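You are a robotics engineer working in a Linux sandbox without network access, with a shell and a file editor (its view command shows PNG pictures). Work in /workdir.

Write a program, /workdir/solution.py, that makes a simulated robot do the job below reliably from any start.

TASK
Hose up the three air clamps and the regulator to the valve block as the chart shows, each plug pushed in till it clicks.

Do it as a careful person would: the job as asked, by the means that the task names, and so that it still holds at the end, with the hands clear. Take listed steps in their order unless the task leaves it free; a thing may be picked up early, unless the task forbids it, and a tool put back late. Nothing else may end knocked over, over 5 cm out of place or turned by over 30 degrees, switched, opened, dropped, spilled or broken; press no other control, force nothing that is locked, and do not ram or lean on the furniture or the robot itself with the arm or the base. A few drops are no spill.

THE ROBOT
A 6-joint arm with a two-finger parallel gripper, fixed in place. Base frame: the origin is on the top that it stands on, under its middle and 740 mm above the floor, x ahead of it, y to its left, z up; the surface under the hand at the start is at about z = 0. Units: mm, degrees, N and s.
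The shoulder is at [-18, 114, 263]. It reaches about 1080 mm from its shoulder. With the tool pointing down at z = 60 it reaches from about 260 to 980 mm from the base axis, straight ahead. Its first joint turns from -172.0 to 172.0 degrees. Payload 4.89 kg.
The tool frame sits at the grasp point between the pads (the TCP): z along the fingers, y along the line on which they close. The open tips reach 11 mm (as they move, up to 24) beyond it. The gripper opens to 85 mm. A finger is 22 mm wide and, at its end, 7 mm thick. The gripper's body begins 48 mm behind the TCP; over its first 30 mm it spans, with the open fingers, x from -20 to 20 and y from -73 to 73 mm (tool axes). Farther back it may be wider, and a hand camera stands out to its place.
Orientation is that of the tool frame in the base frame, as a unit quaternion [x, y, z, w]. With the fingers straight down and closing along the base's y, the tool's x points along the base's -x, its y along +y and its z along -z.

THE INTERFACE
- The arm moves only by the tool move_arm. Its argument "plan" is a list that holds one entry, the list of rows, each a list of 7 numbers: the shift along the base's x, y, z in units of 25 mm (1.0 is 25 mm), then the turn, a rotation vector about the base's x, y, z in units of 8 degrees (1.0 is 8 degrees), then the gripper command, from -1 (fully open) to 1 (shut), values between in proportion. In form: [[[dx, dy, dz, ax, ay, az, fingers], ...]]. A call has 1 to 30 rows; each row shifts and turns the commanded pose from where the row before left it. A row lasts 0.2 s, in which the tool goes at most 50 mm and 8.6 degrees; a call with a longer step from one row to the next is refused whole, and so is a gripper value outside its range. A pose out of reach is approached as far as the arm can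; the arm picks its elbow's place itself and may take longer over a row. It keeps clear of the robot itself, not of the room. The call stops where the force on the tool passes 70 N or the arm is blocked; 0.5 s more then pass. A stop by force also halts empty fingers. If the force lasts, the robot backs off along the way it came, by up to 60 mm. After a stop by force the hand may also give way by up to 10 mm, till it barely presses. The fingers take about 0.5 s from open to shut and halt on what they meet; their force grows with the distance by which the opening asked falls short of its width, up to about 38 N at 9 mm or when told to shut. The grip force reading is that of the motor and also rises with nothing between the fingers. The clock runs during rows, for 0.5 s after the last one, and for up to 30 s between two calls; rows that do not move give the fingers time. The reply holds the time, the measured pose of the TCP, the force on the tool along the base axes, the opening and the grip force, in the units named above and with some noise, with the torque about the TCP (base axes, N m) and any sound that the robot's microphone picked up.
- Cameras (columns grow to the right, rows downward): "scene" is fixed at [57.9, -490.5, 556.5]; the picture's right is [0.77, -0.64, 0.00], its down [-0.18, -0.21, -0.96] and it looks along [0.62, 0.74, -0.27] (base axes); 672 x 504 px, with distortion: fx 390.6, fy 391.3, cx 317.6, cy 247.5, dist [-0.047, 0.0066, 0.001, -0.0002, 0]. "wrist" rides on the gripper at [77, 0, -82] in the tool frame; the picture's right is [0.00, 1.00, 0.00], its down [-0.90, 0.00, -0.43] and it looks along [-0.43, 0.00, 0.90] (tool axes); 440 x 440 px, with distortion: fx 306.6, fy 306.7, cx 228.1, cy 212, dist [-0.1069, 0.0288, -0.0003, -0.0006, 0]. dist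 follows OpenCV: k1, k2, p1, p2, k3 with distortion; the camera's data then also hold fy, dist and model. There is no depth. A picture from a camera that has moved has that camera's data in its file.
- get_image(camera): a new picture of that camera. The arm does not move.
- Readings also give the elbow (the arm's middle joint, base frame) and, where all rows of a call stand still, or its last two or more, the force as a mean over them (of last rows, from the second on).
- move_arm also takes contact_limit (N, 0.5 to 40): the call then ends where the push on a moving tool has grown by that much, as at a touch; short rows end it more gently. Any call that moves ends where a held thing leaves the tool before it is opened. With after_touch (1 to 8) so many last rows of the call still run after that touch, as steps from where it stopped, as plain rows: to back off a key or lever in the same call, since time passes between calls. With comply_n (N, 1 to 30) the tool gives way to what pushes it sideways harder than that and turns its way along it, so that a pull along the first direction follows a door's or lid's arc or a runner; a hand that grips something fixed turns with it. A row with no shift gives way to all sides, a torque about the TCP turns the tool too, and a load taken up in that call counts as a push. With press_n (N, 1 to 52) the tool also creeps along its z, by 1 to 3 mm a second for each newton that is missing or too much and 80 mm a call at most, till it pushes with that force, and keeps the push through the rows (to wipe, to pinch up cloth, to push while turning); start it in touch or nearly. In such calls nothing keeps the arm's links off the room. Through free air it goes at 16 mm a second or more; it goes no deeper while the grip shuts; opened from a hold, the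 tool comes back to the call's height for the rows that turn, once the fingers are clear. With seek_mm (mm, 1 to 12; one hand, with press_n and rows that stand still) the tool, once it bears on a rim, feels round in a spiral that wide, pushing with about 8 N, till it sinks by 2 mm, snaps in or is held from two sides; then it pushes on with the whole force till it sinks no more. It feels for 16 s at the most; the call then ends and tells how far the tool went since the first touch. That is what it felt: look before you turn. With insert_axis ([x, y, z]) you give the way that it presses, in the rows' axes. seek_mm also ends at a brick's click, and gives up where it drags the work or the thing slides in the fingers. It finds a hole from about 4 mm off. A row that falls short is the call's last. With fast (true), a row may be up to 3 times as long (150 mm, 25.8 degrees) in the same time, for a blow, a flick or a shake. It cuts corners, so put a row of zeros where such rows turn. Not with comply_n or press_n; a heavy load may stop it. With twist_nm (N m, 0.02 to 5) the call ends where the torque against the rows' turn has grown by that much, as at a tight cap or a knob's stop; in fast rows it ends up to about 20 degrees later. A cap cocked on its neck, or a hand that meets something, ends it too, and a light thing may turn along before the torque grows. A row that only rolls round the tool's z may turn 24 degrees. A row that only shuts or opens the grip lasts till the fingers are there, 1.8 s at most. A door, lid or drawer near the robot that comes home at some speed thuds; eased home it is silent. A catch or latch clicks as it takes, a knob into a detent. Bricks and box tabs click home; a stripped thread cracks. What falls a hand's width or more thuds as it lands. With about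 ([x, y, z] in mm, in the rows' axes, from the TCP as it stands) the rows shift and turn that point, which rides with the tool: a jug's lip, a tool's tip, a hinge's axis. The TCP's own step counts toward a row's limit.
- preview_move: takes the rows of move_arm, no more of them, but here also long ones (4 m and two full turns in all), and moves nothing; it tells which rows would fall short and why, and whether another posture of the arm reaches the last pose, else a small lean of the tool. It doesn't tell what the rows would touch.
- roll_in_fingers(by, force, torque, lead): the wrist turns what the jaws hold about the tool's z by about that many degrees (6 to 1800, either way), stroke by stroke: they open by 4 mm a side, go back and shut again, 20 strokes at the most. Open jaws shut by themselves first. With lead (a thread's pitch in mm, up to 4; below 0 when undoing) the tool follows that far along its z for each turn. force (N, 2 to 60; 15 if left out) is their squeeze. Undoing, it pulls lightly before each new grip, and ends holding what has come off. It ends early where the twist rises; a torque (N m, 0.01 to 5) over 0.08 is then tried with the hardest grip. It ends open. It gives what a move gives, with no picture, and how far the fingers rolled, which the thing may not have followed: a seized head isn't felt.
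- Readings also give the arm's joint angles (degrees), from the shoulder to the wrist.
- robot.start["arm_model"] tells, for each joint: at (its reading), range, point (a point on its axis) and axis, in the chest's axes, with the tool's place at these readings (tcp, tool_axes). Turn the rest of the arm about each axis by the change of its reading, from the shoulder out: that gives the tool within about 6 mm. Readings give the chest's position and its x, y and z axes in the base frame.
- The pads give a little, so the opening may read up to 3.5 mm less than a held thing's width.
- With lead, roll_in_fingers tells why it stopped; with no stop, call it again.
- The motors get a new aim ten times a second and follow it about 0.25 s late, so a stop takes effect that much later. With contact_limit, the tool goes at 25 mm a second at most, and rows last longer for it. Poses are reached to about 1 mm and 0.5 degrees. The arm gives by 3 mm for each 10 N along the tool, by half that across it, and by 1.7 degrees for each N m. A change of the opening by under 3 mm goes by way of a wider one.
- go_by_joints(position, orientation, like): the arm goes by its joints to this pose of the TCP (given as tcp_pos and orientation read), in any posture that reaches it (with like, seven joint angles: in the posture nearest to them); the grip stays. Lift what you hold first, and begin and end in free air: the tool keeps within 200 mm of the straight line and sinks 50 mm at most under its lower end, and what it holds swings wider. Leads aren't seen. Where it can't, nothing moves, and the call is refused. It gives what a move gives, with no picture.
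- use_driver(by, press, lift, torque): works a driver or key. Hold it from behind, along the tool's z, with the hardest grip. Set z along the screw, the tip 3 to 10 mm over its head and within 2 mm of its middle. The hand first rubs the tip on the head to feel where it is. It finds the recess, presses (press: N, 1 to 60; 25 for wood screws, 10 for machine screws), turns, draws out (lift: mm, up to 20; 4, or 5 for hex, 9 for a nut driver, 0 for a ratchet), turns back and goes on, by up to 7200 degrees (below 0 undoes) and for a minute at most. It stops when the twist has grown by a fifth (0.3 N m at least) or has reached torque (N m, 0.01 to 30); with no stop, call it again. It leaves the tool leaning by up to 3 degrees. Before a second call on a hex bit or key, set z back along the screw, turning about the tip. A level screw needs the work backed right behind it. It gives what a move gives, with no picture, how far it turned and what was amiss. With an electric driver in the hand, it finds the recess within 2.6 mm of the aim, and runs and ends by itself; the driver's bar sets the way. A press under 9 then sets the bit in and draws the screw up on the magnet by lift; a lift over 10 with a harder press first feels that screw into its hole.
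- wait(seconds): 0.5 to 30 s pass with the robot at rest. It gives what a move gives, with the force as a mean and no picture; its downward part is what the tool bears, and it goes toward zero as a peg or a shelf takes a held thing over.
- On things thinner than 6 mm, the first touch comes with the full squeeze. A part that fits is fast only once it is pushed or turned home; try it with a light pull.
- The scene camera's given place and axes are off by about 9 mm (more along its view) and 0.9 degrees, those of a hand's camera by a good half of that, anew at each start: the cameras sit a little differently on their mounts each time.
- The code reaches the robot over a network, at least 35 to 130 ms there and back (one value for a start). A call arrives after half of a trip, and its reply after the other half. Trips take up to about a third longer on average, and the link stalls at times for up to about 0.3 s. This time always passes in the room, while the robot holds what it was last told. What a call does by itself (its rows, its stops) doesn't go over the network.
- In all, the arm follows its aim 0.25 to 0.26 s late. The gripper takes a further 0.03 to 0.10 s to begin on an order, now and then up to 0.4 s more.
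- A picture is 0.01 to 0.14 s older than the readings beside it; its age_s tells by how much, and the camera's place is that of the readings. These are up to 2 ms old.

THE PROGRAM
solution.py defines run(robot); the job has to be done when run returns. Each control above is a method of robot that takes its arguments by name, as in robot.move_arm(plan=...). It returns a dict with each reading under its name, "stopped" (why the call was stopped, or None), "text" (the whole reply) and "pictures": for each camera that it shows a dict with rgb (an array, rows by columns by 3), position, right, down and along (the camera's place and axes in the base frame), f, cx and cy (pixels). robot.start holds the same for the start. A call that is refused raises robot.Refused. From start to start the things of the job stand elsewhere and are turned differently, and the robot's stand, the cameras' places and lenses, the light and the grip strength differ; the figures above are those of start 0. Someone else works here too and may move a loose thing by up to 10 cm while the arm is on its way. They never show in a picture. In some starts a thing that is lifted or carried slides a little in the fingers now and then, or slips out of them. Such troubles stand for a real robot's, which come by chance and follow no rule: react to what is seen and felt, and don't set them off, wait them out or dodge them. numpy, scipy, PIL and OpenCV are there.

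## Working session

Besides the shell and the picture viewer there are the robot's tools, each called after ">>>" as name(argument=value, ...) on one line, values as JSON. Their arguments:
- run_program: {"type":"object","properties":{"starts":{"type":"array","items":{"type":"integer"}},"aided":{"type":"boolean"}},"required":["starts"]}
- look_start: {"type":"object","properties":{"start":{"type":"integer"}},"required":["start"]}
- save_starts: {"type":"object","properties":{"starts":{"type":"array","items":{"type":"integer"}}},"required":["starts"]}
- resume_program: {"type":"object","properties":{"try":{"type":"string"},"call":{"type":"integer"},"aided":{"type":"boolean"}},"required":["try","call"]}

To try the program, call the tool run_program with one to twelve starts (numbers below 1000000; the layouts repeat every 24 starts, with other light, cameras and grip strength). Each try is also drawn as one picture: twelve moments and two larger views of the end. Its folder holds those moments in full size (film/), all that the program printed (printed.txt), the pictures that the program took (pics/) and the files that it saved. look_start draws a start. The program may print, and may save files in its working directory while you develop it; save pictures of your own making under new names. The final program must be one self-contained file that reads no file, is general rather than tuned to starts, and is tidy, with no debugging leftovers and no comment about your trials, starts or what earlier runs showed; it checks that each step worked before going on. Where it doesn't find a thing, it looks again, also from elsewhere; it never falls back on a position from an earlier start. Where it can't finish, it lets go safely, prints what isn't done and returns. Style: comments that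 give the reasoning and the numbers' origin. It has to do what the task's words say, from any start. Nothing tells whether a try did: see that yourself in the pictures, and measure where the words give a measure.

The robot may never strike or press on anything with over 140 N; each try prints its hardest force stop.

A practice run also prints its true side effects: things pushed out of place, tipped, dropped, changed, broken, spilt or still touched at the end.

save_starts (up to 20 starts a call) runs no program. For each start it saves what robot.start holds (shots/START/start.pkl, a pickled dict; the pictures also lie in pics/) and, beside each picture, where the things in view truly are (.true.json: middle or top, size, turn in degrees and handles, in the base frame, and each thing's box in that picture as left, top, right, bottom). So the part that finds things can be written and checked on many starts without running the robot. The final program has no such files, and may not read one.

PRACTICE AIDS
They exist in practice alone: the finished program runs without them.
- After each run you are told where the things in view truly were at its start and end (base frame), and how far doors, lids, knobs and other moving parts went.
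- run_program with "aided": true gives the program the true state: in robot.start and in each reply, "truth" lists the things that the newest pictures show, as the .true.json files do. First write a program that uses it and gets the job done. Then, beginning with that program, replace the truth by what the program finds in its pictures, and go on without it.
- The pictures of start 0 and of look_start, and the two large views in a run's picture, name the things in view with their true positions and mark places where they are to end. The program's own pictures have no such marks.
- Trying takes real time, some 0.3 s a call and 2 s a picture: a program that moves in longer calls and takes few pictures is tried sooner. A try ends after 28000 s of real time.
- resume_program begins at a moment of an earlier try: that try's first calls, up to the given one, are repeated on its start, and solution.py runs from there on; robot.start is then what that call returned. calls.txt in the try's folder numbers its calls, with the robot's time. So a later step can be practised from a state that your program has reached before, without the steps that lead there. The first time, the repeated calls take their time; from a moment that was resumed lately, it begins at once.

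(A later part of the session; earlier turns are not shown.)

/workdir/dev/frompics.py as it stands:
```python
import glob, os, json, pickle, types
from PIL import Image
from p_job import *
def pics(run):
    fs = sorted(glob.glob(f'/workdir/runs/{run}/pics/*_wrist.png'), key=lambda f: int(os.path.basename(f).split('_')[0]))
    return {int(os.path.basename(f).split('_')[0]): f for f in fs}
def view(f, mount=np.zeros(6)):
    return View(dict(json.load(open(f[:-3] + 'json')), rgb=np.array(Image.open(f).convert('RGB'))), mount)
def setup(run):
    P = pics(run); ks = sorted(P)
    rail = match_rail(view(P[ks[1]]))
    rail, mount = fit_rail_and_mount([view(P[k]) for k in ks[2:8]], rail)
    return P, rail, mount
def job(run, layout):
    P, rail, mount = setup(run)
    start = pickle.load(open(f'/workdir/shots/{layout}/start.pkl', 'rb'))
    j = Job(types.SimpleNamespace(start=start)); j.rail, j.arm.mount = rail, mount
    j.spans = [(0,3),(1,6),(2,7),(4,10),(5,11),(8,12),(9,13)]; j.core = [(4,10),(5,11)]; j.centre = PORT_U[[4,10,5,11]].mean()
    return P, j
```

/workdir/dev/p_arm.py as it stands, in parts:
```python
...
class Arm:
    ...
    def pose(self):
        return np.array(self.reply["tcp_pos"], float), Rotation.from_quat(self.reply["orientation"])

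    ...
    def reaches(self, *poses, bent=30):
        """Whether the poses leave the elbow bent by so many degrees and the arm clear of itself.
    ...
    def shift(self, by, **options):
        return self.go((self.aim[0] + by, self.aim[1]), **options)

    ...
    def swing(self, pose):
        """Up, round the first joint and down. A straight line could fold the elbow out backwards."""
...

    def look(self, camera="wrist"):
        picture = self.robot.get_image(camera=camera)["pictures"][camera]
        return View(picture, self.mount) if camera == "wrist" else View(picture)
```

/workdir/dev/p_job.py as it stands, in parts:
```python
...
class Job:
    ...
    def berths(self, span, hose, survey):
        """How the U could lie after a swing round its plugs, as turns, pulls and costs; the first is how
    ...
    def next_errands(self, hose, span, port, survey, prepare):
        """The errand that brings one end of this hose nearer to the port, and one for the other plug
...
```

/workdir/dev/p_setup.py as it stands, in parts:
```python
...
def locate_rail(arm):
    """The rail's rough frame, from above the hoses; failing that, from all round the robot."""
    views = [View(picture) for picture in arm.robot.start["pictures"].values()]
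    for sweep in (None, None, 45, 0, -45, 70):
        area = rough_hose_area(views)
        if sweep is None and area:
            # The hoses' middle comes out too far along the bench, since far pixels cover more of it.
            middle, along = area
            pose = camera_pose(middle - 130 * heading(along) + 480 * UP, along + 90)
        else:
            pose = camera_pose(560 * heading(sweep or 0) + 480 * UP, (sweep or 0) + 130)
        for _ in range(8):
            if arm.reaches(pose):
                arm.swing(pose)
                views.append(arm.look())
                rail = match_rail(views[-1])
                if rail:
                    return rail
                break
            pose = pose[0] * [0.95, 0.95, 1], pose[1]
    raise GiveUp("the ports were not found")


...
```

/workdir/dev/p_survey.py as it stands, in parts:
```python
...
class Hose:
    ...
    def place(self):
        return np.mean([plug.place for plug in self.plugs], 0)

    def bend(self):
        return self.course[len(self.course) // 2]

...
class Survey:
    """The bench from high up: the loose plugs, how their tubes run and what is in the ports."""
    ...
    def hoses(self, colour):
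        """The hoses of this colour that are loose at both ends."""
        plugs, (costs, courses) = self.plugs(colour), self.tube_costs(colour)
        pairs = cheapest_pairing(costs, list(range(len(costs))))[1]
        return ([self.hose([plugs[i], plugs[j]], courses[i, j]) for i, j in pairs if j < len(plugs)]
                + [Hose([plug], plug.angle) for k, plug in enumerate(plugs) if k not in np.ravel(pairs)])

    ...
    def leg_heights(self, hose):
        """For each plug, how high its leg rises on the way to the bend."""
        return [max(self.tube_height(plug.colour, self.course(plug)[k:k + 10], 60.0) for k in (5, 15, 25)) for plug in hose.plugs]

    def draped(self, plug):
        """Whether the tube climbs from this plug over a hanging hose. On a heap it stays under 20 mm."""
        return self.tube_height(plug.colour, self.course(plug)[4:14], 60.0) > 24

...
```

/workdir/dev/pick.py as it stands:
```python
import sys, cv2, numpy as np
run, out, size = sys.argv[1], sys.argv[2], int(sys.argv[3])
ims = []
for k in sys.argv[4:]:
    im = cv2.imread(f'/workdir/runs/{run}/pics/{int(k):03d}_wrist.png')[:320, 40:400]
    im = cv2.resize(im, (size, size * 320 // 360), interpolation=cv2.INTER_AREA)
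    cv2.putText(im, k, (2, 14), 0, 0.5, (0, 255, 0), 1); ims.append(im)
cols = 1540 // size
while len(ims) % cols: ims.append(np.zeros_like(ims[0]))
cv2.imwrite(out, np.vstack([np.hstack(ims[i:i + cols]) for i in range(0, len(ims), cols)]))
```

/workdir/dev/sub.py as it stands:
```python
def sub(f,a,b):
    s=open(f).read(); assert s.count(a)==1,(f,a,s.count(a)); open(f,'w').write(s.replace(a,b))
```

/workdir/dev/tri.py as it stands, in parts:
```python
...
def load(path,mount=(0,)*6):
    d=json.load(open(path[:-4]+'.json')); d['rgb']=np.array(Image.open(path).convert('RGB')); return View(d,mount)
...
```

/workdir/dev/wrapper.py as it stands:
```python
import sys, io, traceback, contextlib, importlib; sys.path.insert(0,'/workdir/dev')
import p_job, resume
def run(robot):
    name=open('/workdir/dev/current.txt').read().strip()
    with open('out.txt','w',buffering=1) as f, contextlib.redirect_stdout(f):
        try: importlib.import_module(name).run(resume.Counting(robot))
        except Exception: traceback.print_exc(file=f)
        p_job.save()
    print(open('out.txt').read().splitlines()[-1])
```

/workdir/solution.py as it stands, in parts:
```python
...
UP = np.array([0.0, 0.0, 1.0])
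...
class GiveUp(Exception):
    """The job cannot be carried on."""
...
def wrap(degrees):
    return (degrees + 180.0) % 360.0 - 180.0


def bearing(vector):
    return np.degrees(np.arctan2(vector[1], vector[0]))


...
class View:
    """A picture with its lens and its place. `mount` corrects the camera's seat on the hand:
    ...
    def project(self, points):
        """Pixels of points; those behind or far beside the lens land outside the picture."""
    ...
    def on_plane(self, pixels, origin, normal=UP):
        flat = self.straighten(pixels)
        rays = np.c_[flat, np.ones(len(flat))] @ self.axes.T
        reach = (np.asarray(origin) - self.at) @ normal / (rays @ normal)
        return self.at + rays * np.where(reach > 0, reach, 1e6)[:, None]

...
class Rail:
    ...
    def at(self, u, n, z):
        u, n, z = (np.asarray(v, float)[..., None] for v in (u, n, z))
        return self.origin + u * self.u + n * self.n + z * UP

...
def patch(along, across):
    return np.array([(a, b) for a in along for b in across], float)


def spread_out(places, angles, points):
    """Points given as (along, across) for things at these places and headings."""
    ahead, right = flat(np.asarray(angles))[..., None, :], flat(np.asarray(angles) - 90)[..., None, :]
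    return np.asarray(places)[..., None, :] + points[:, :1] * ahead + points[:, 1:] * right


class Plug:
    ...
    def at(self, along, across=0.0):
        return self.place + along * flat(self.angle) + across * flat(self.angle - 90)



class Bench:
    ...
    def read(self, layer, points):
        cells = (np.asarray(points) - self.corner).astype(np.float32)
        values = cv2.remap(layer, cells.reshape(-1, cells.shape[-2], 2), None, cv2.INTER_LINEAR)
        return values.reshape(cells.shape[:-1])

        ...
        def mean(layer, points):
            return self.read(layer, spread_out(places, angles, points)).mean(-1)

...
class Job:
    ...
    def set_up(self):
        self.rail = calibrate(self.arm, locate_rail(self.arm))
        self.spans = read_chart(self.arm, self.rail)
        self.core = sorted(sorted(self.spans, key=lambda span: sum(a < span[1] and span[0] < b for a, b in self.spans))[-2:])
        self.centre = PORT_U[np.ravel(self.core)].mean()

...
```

View /tmp/a.png

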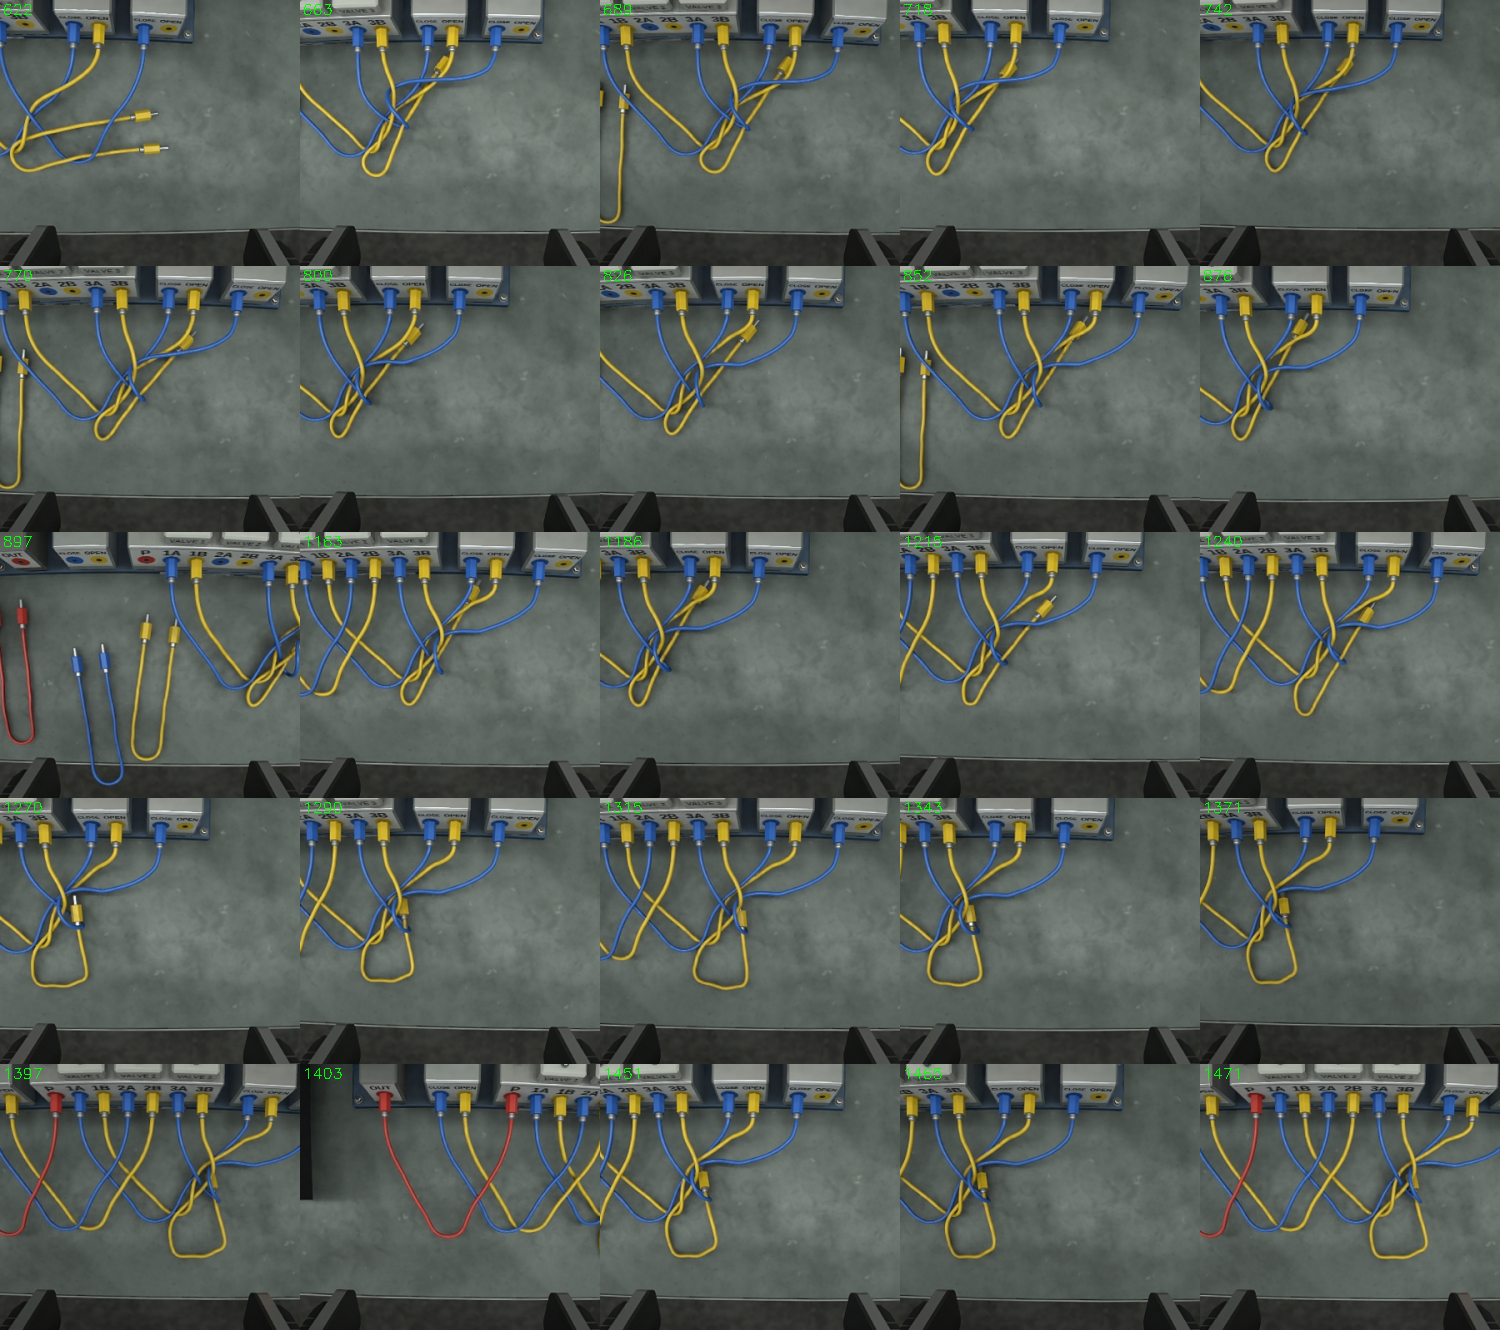

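View /tmp/b.png

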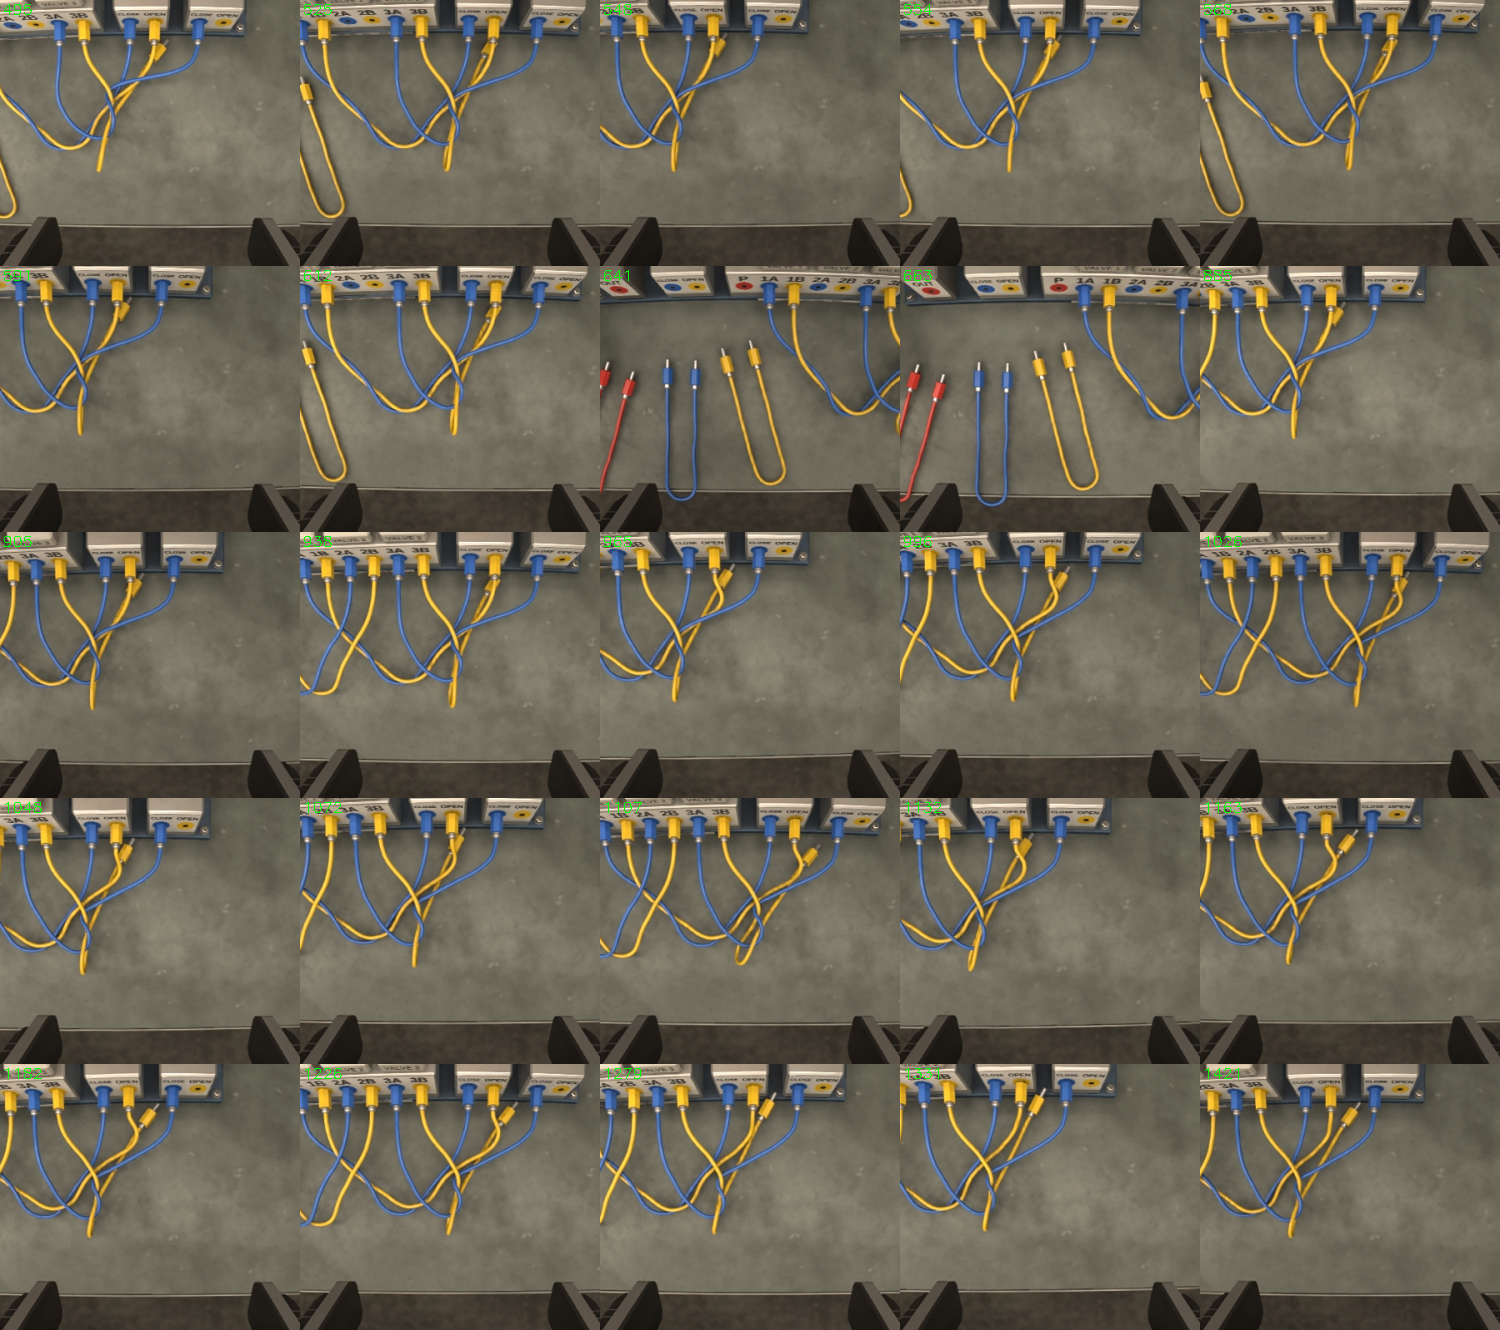

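```bash
cd /workdir/dev; cat > t_w.py <<'E'
from frompics import *
class Stop(Exception): pass
def pick(g): print('PICK', g, g.place, g.angle); raise Stop
for run, lay, sets in [('043_start569', 17, [(622, 620, 618)]), ('043_start574', 22, [(400,398,396),(427,425,423),(452, 450, 448)])]:
    P, j = job(run, lay); j.plugged = {4,5,8,10,11,12}; j.pick = pick
    for ks in sets:
        s = Survey(j.rail, [view(P[k], j.arm.mount) for k in ks])
        for hose in s.hoses('yellow'):
            if hose.place()[0] < 200 or hose.course is None: continue
            print(run, ks, hose, round(hose.axis), hose.place(), hose.bend().round(), s.leg_heights(hose))
            turns, pulls, costs = j.berths((9,13), hose, s)
            print(round(costs[0],1), [(round(hose.axis + turns[k]), int(pulls[k]), float(round(costs[k], 1))) for k in np.argsort(costs)[:8]])
            try: print([(e.plug, e.port, e.plug_in) for e in j.next_errands(hose, (9,13), 9, s, True)])
            except Stop: pass
E
python3 t_w.py
python3 pick.py 043_start569 /tmp/a.png 300 484 503 534 570 618 620 622 628 645 659 > /dev/null
python3 pick.py 043_start574 /tmp/b.png 300 303 341 364 400 427 448 450 452 476 491
python3 -c "
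import cv2, numpy as np
cv2.imwrite('/tmp/m.png', np.vstack([cv2.imread('/tmp/a.png'), cv2.imread('/tmp/b.png')]))
a=cv2.imread('/workdir/runs/043_start567/film.png'); cv2.imwrite('/tmp/c.png', a[-400:])"
```

```text
043_start569 (622, 620, 618) [y(388,-123,-79|0.90), y(402,-177,-86|0.97)] -77 [ 395.25 -150.  ] [ 173. -195.] [np.float64(33.0), np.float64(18.0)]
24.0 [(0, 0, 1.6), (5, 0, 1.8), (10, 0, 1.8), (15, 0, 1.9), (-5, 0, 2.3), (20, 0, 2.3), (25, 0, 2.7), (-10, 0, 2.8)]
  legs 33.0 18.0
[(y(388,-123,-79|0.90), 9, True), (y(402,-177,-86|0.97), 13, False)]
043_start574 (400, 398, 396) [y(389,-129,-76|0.98), y(400,-160,-76|0.97)] -74 [ 394.25  -144.375] [ 179. -210.] [np.float64(10.0), np.float64(36.0)]
19.0 [(0, 0, 1.2), (5, 0, 1.3), (10, 0, 1.3), (15, 0, 1.6), (-5, 0, 1.9), (20, 0, 2.1), (-10, 0, 2.4), (25, 0, 2.8)]
  legs 10.0 36.0
[(y(400,-160,-76|0.97), 9, True), (y(389,-129,-76|0.98), 13, False)]
  crossed [y(422,-64,-44|0.98), y(440,-99,-75|0.99)] 33.0 32.0
043_start574 (427, 425, 423) [y(440,-99,-75|0.99), y(422,-64,-44|0.98)]X1 -59 [430.875 -81.75 ] [ 250. -198.] [np.float64(23.0), np.float64(24.0)]
21.4 [(0, 0, 0.2), (-5, 0, 0.5), (5, 0, 0.9), (-10, 0, 1.1), (0, 30, 1.2), (-5, 30, 1.5), (10, 0, 1.6), (-15, 0, 1.8)]
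  legs 23.0 24.0
  no swing None
[(y(422,-64,-44|0.98), 13, False), (y(440,-99,-75|0.99), 9, False)]
043_start574 (452, 450, 448) [y(424,-102,-76|0.97), y(436,-162,-80|0.97)] -79 [ 429.625 -132.5  ] [ 209. -176.] [np.float64(28.0), np.float64(24.0)]
21.9 [(0, 0, 0.2), (-5, 0, 0.5), (5, 0, 0.9), (-10, 0, 1.2), (10, 0, 1.6), (-15, 0, 1.9), (15, 0, 2.3), (-20, 0, 2.5)]
  legs 28.0 24.0
[(y(424,-102,-76|0.97), 9, True), (y(436,-162,-80|0.97), 13, False)]
```

View /tmp/m.png

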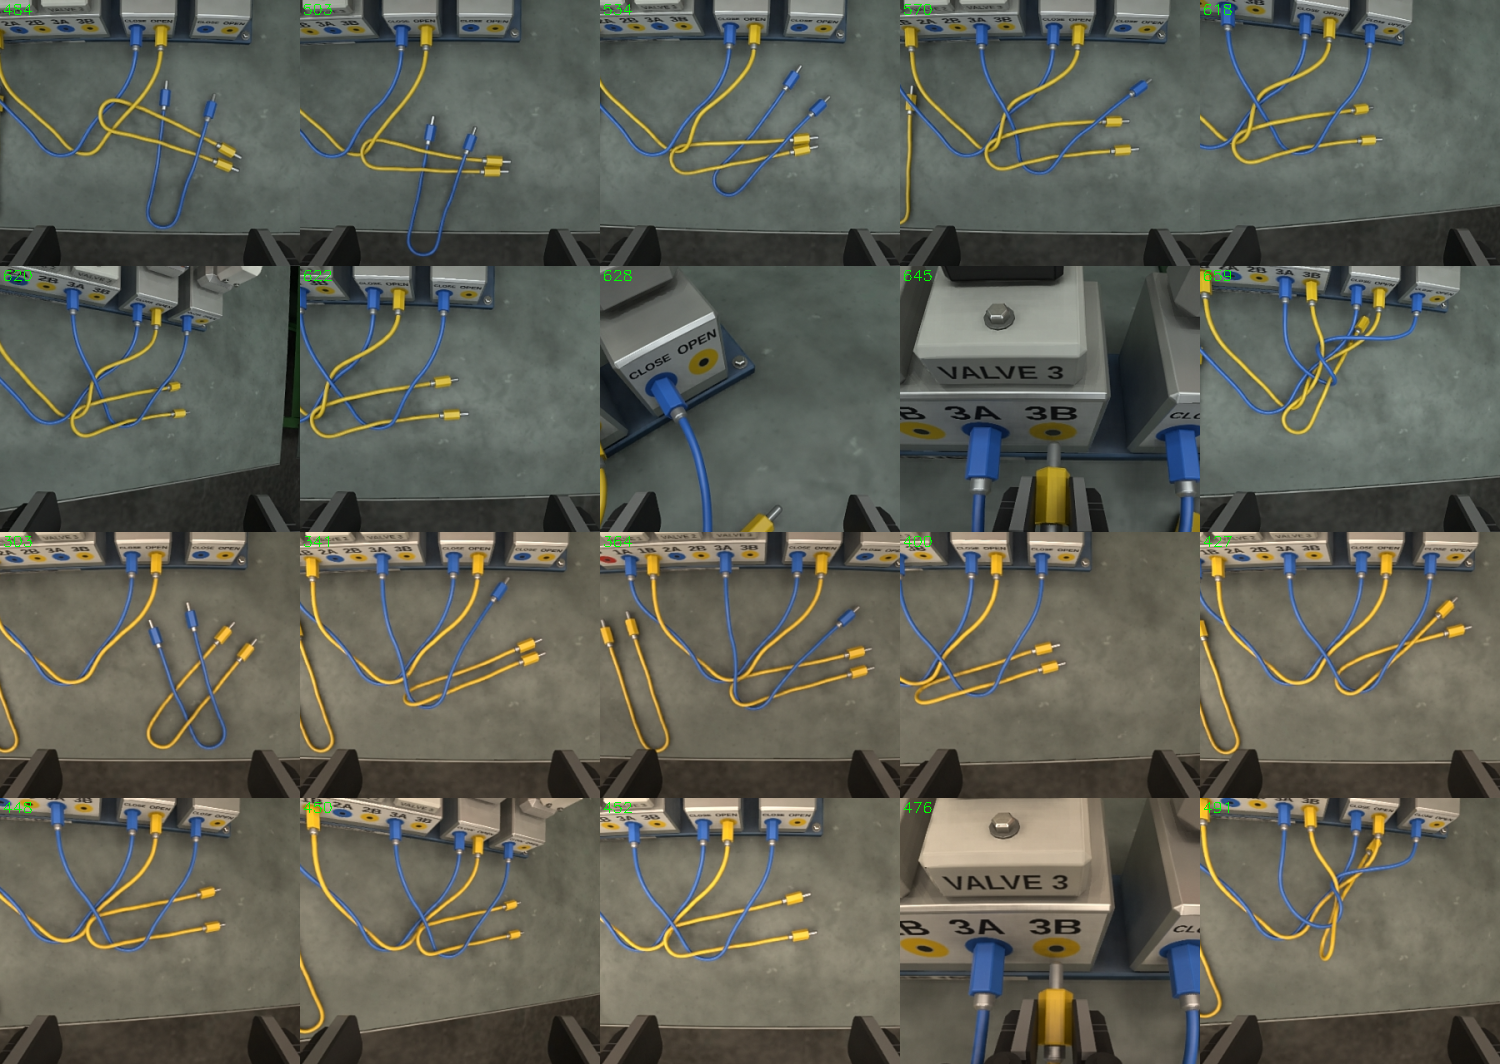

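View /tmp/c.png

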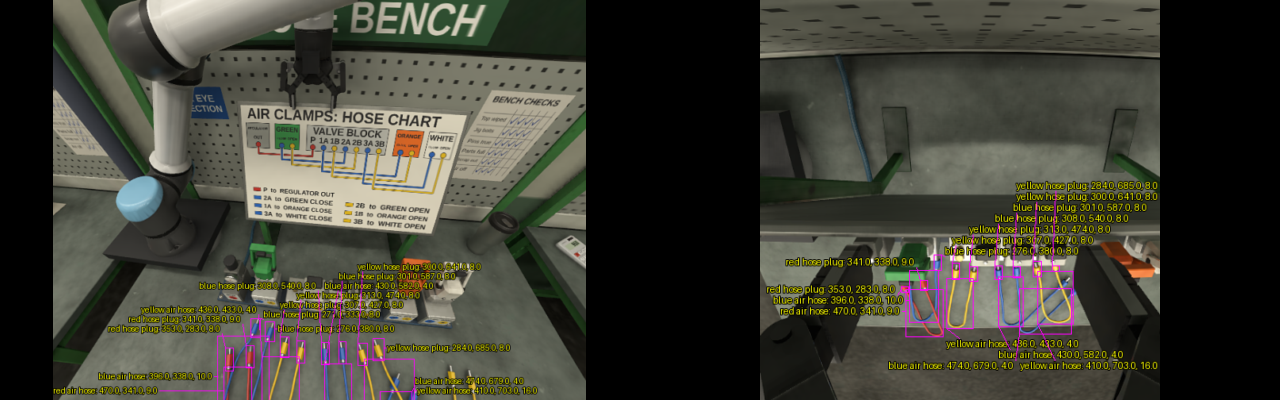

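```bash
cd /workdir/dev; python3 - <<'E'
from sub import sub
sub('p_arm.py', '''    def look(self, camera="wrist"):''', '''    def unflip(self, pose):
        """Everything here needs the fifth joint above zero. If it is below, swing the hand to the free air
        over the pose and turn the wrist over there, high enough for the 200 mm by which it may stray."""
        if self.reply["joint angles"][5] > 0:
            return
        self.shift(60 * UP)
        place = np.r_[pose[0][:2], max(self.aim[0][2], 480)]
        self.swing((place, Rotation.from_rotvec(wrap(bearing(place) - bearing(self.aim[0])) * UP, degrees=True) * self.aim[1]))
        upright = [self.reply["joint angles"][0], 0, 0, 90, 90, 90, 0]
        self.reply = self.robot.go_by_joints(position=place.tolist(), orientation=pose[1].as_quat().tolist(), like=upright)
        self.aim = self.pose()
        if self.reply["joint angles"][5] < 0:
            raise GiveUp("the wrist could not be turned over")

    def look(self, camera="wrist"):''')
sub('p_setup.py', '''        for _ in range(8):
            if arm.reaches(pose):
                arm.swing(pose)''', '''        arm.unflip(pose)
        for _ in range(8):
            if arm.reaches(pose):
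                arm.swing(pose)''')
sub('p_survey.py', '''    def draped(self, plug):''', '''    def crossing(self, plug):
        """Where the leg behind a plug first crosses a hose of another colour, and whether it is the
        upper one there, which shows in its own colour running on unbroken. None if it crosses none."""
        course, single = self.course(plug)[:40], self.single
        places = ndimage.zoom(course, (5, 1), order=1)
        angles = np.repeat([bearing(step) - 90 for step in np.gradient(course, axis=0)], 5)
        foreign = np.max([tint for colour, tint in single.tint.items() if colour != plug.colour], 0)
        own = single.read(single.tint[plug.colour], spread_out(places, angles, patch([0], (-2, 0, 2)))).max(1)
        # A tube that crosses at 30 degrees or more shows on both flanks within 15 mm.
        flanks = ndimage.maximum_filter1d(single.read(foreign, spread_out(places, angles, patch([0], (-8, 8)))), 31, axis=0).min(1)
        stretches, count = ndimage.label(flanks > 0.6)
        if not count:
            return None
        first = ndimage.binary_dilation(stretches == 1, iterations=5)
        print('  crossing', plug, places[first].mean(0).round(), own[first].min().round(2), count)  #DEV
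        return places[first].mean(0), own[first].min() > 0.5

    def draped(self, plug):''')
E
cat > t_x.py <<'E'
from frompics import *
st = pickle.load(open('/workdir/shots/567/start.pkl', 'rb'))
sc, wr = View(st['pictures']['scene']), View(st['pictures']['wrist'])
print(sc.at)
for z in (440, 460, 480, 500, 520): print(z, sc.on_plane([((312-53)*672/533, 107*504/400)], z*UP).round(), wr.on_plane([(220, 237*1.1)], z*UP).round())
ims = []
for run, lay, sets in [('043_start569', 17, [(484,482,480),(503,501,499),(622, 620, 618)]), ('043_start574', 22, [(400,398,396),(427,425,423),(452, 450, 448)]), ('041_start563', 11, [(853,851,849)])]:
    P, j = job(run, lay)
    for ks in sets:
        s = Survey(j.rail, [view(P[k], j.arm.mount) for k in ks])
        for hose in s.hoses('yellow') + s.hoses('red'):
            if hose.course is None or abs(hose.axis) < 40: continue
            print(run, ks, hose, round(hose.axis), *s.leg_heights(hose))
            [s.crossing(p) for p in hose.plugs]
            c = s.views[0].project(j.rail.at(*hose.course.mean(0), 7)).astype(int)
            ims.append(cv2.resize(cv2.getRectSubPix(s.views[0].rgb, (200, 140), (float(c[0]), float(c[1])))[..., ::-1], None, fx=2.5, fy=2.5, interpolation=cv2.INTER_CUBIC))
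while len(ims) % 3: ims.append(0 * ims[0])
cv2.imwrite('/tmp/m.png', np.vstack([np.hstack(ims[i:i+3]) for i in range(0, len(ims), 3)]))
E
python3 t_x.py
cat > x_567.py <<'E'
from resume import *
def run(robot):
    job = Job(robot); job.set_up(); print(job.spans, job.arm.reply['joint angles'], job.arm.sounds)
E
echo x_567 > current.txt; cp wrapper.py ../solution.py; ls -d ../runs/*/ev | wc -l
```

```text
[391.1 499.  710.9]
440 [[-265.  443.  440.]] [[-97. 455. 440.]]
460 [[-217.  447.  460.]] [[-111.  456.  460.]]
480 [[-168.  452.  480.]] [[-124.  456.  480.]]
500 [[-120.  456.  500.]] [[-138.  457.  500.]]
520 [[-71. 460. 520.]] [[-152.  458.  520.]]
043_start569 (484, 482, 480) [y(436,-178,-117|0.96), y(432,-202,-110|0.96)] -110 36.0 31.0
  crossing y(436,-178,-117|0.96) [ 392. -157.] 0.0 3
  crossing y(432,-202,-110|0.96) [ 384. -186.] 0.0 2
043_start569 (503, 501, 499) [y(430,-197,-92|0.90), y(428,-214,-87|0.91)] -95 22.0 21.0
  crossing y(430,-197,-92|0.90) [ 315. -183.] 1.0 1
  crossing y(428,-214,-87|0.91) [ 370. -215.] 0.0 2
043_start569 (622, 620, 618) [y(388,-123,-79|0.90), y(402,-177,-86|0.97)] -77 33.0 18.0
  crossing y(388,-123,-79|0.90) [ 336. -131.] 0.0 2
  crossing y(402,-177,-86|0.97) [ 306. -188.] 0.0 2
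043_start574 (400, 398, 396) [y(389,-129,-76|0.98), y(400,-160,-76|0.97)] -74 10.0 36.0
  crossing y(389,-129,-76|0.98) [ 330. -146.] 0.0 2
  crossing y(400,-160,-76|0.97) [ 310. -184.] 0.0 2
  crossed [y(422,-64,-44|0.98), y(440,-99,-75|0.99)] 33.0 32.0
043_start574 (427, 425, 423) [y(440,-99,-75|0.99), y(422,-64,-44|0.98)]X1 -59 23.0 24.0
  crossing y(440,-99,-75|0.99) [ 349. -124.] 0.0 2
  crossing y(422,-64,-44|0.98) [ 325. -162.] 0.0 2
043_start574 (452, 450, 448) [y(424,-102,-76|0.97), y(436,-162,-80|0.97)] -79 28.0 24.0
  crossing y(424,-102,-76|0.97) [ 346. -121.] 0.0 2
  crossing y(436,-162,-80|0.97) [ 309. -184.] 0.0 2
041_start563 (853, 851, 849) [r(-148,-214,78|0.97), r(-126,-144,68|0.97)] 75 5.0 25.0
  crossing r(-126,-144,68|0.97) [ -21. -183.] 0.0 2
160
```

View /tmp/m.png

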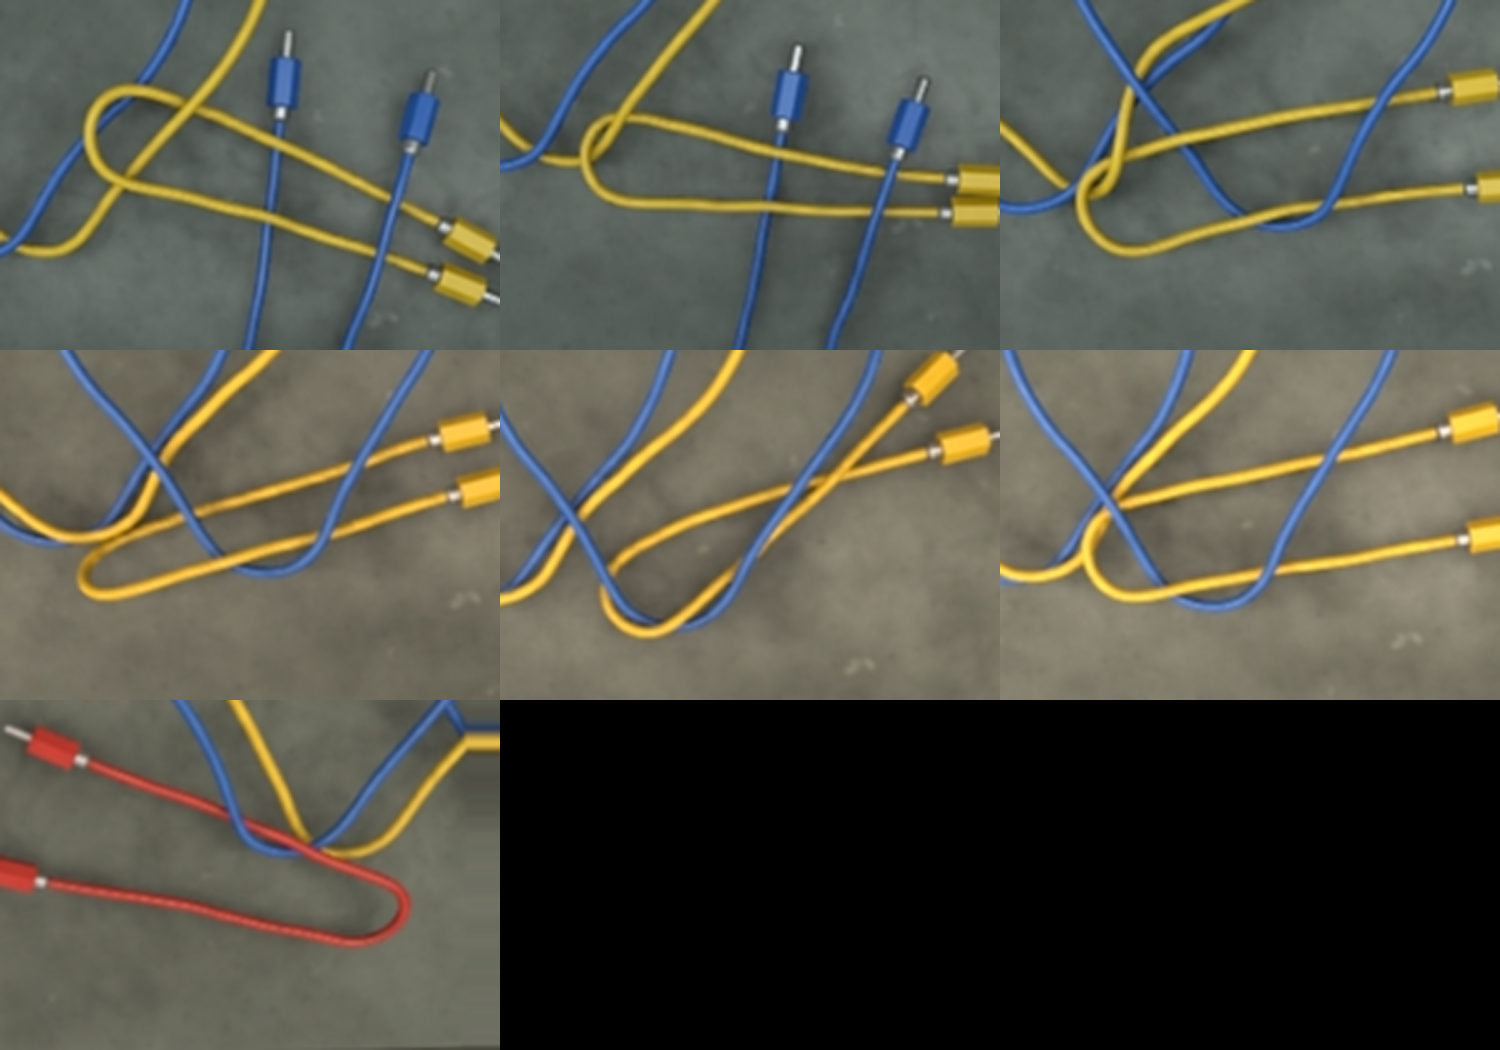

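>>> run_program(starts=[567])

```text
start 567: the program ran to its end; ended at 28 s after 19 calls; force stops 0; side effects: none; picture: runs/045_start567/film.png
truly, at the start (base frame, mm): red air hose middle [470.0, 341.0, 9.0]; red hose plug middle [353.0, 283.0, 8.0], turned 105.0 degrees; red hose plug middle [341.0, 338.0, 9.0], turned 103.0 degrees; blue air hose middle [396.0, 338.0, 10.0]; blue hose plug middle [271.0, 333.0, 8.0], turned 81.0 degrees; blue hose plug middle [276.0, 380.0, 8.0], turned 82.0 degrees; yellow air hose middle [436.0, 433.0, 4.0]; yellow hose plug middle [307.0, 427.0, 8.0], turned 82.0 degrees; yellow hose plug middle [313.0, 474.0, 8.0], turned 82.0 degrees; blue air hose middle [430.0, 582.0, 4.0]; blue hose plug middle [308.0, 540.0, 8.0], turned 99.0 degrees; blue hose plug middle [301.0, 587.0, 8.0], turned 99.0 degrees; yellow air hose middle [410.0, 703.0, 16.0]; yellow hose plug middle [300.0, 641.0, 8.0], turned 109.0 degrees; yellow hose plug middle [284.0, 685.0, 8.0], turned 109.0 degrees; blue air hose middle [474.0, 679.0, 4.0]
truly, at the end (base frame, mm): red air hose middle [470.0, 341.0, 9.0]; red hose plug middle [353.0, 283.0, 8.0], turned 105.0 degrees; red hose plug middle [341.0, 338.0, 9.0], turned 103.0 degrees; blue air hose middle [396.0, 338.0, 10.0]; blue hose plug middle [271.0, 333.0, 8.0], turned 81.0 degrees; blue hose plug middle [276.0, 380.0, 8.0], turned 82.0 degrees; yellow air hose middle [436.0, 433.0, 4.0]; yellow hose plug middle [307.0, 427.0, 8.0], turned 82.0 degrees; yellow hose plug middle [313.0, 474.0, 8.0], turned 82.0 degrees; blue hose plug middle [308.0, 540.0, 8.0], turned 99.0 degrees; blue hose plug middle [301.0, 587.0, 8.0], turned 99.0 degrees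; yellow air hose middle [410.0, 703.0, 16.0]; yellow hose plug middle [300.0, 641.0, 8.0], turned 109.0 degrees; yellow hose plug middle [284.0, 685.0, 8.0], turned 109.0 degrees; blue hose plug middle [353.0, 723.0, 8.0], turned 59.0 degrees; yellow air hose middle [455.0, 878.0, 4.0]
[(0, 3), (1, 6), (2, 7), (4, 10), (5, 11), (8, 12), (9, 13)] [37.9, 51.7, 0.0, 43.0, 4.9, 51.9, -0.2] []
```

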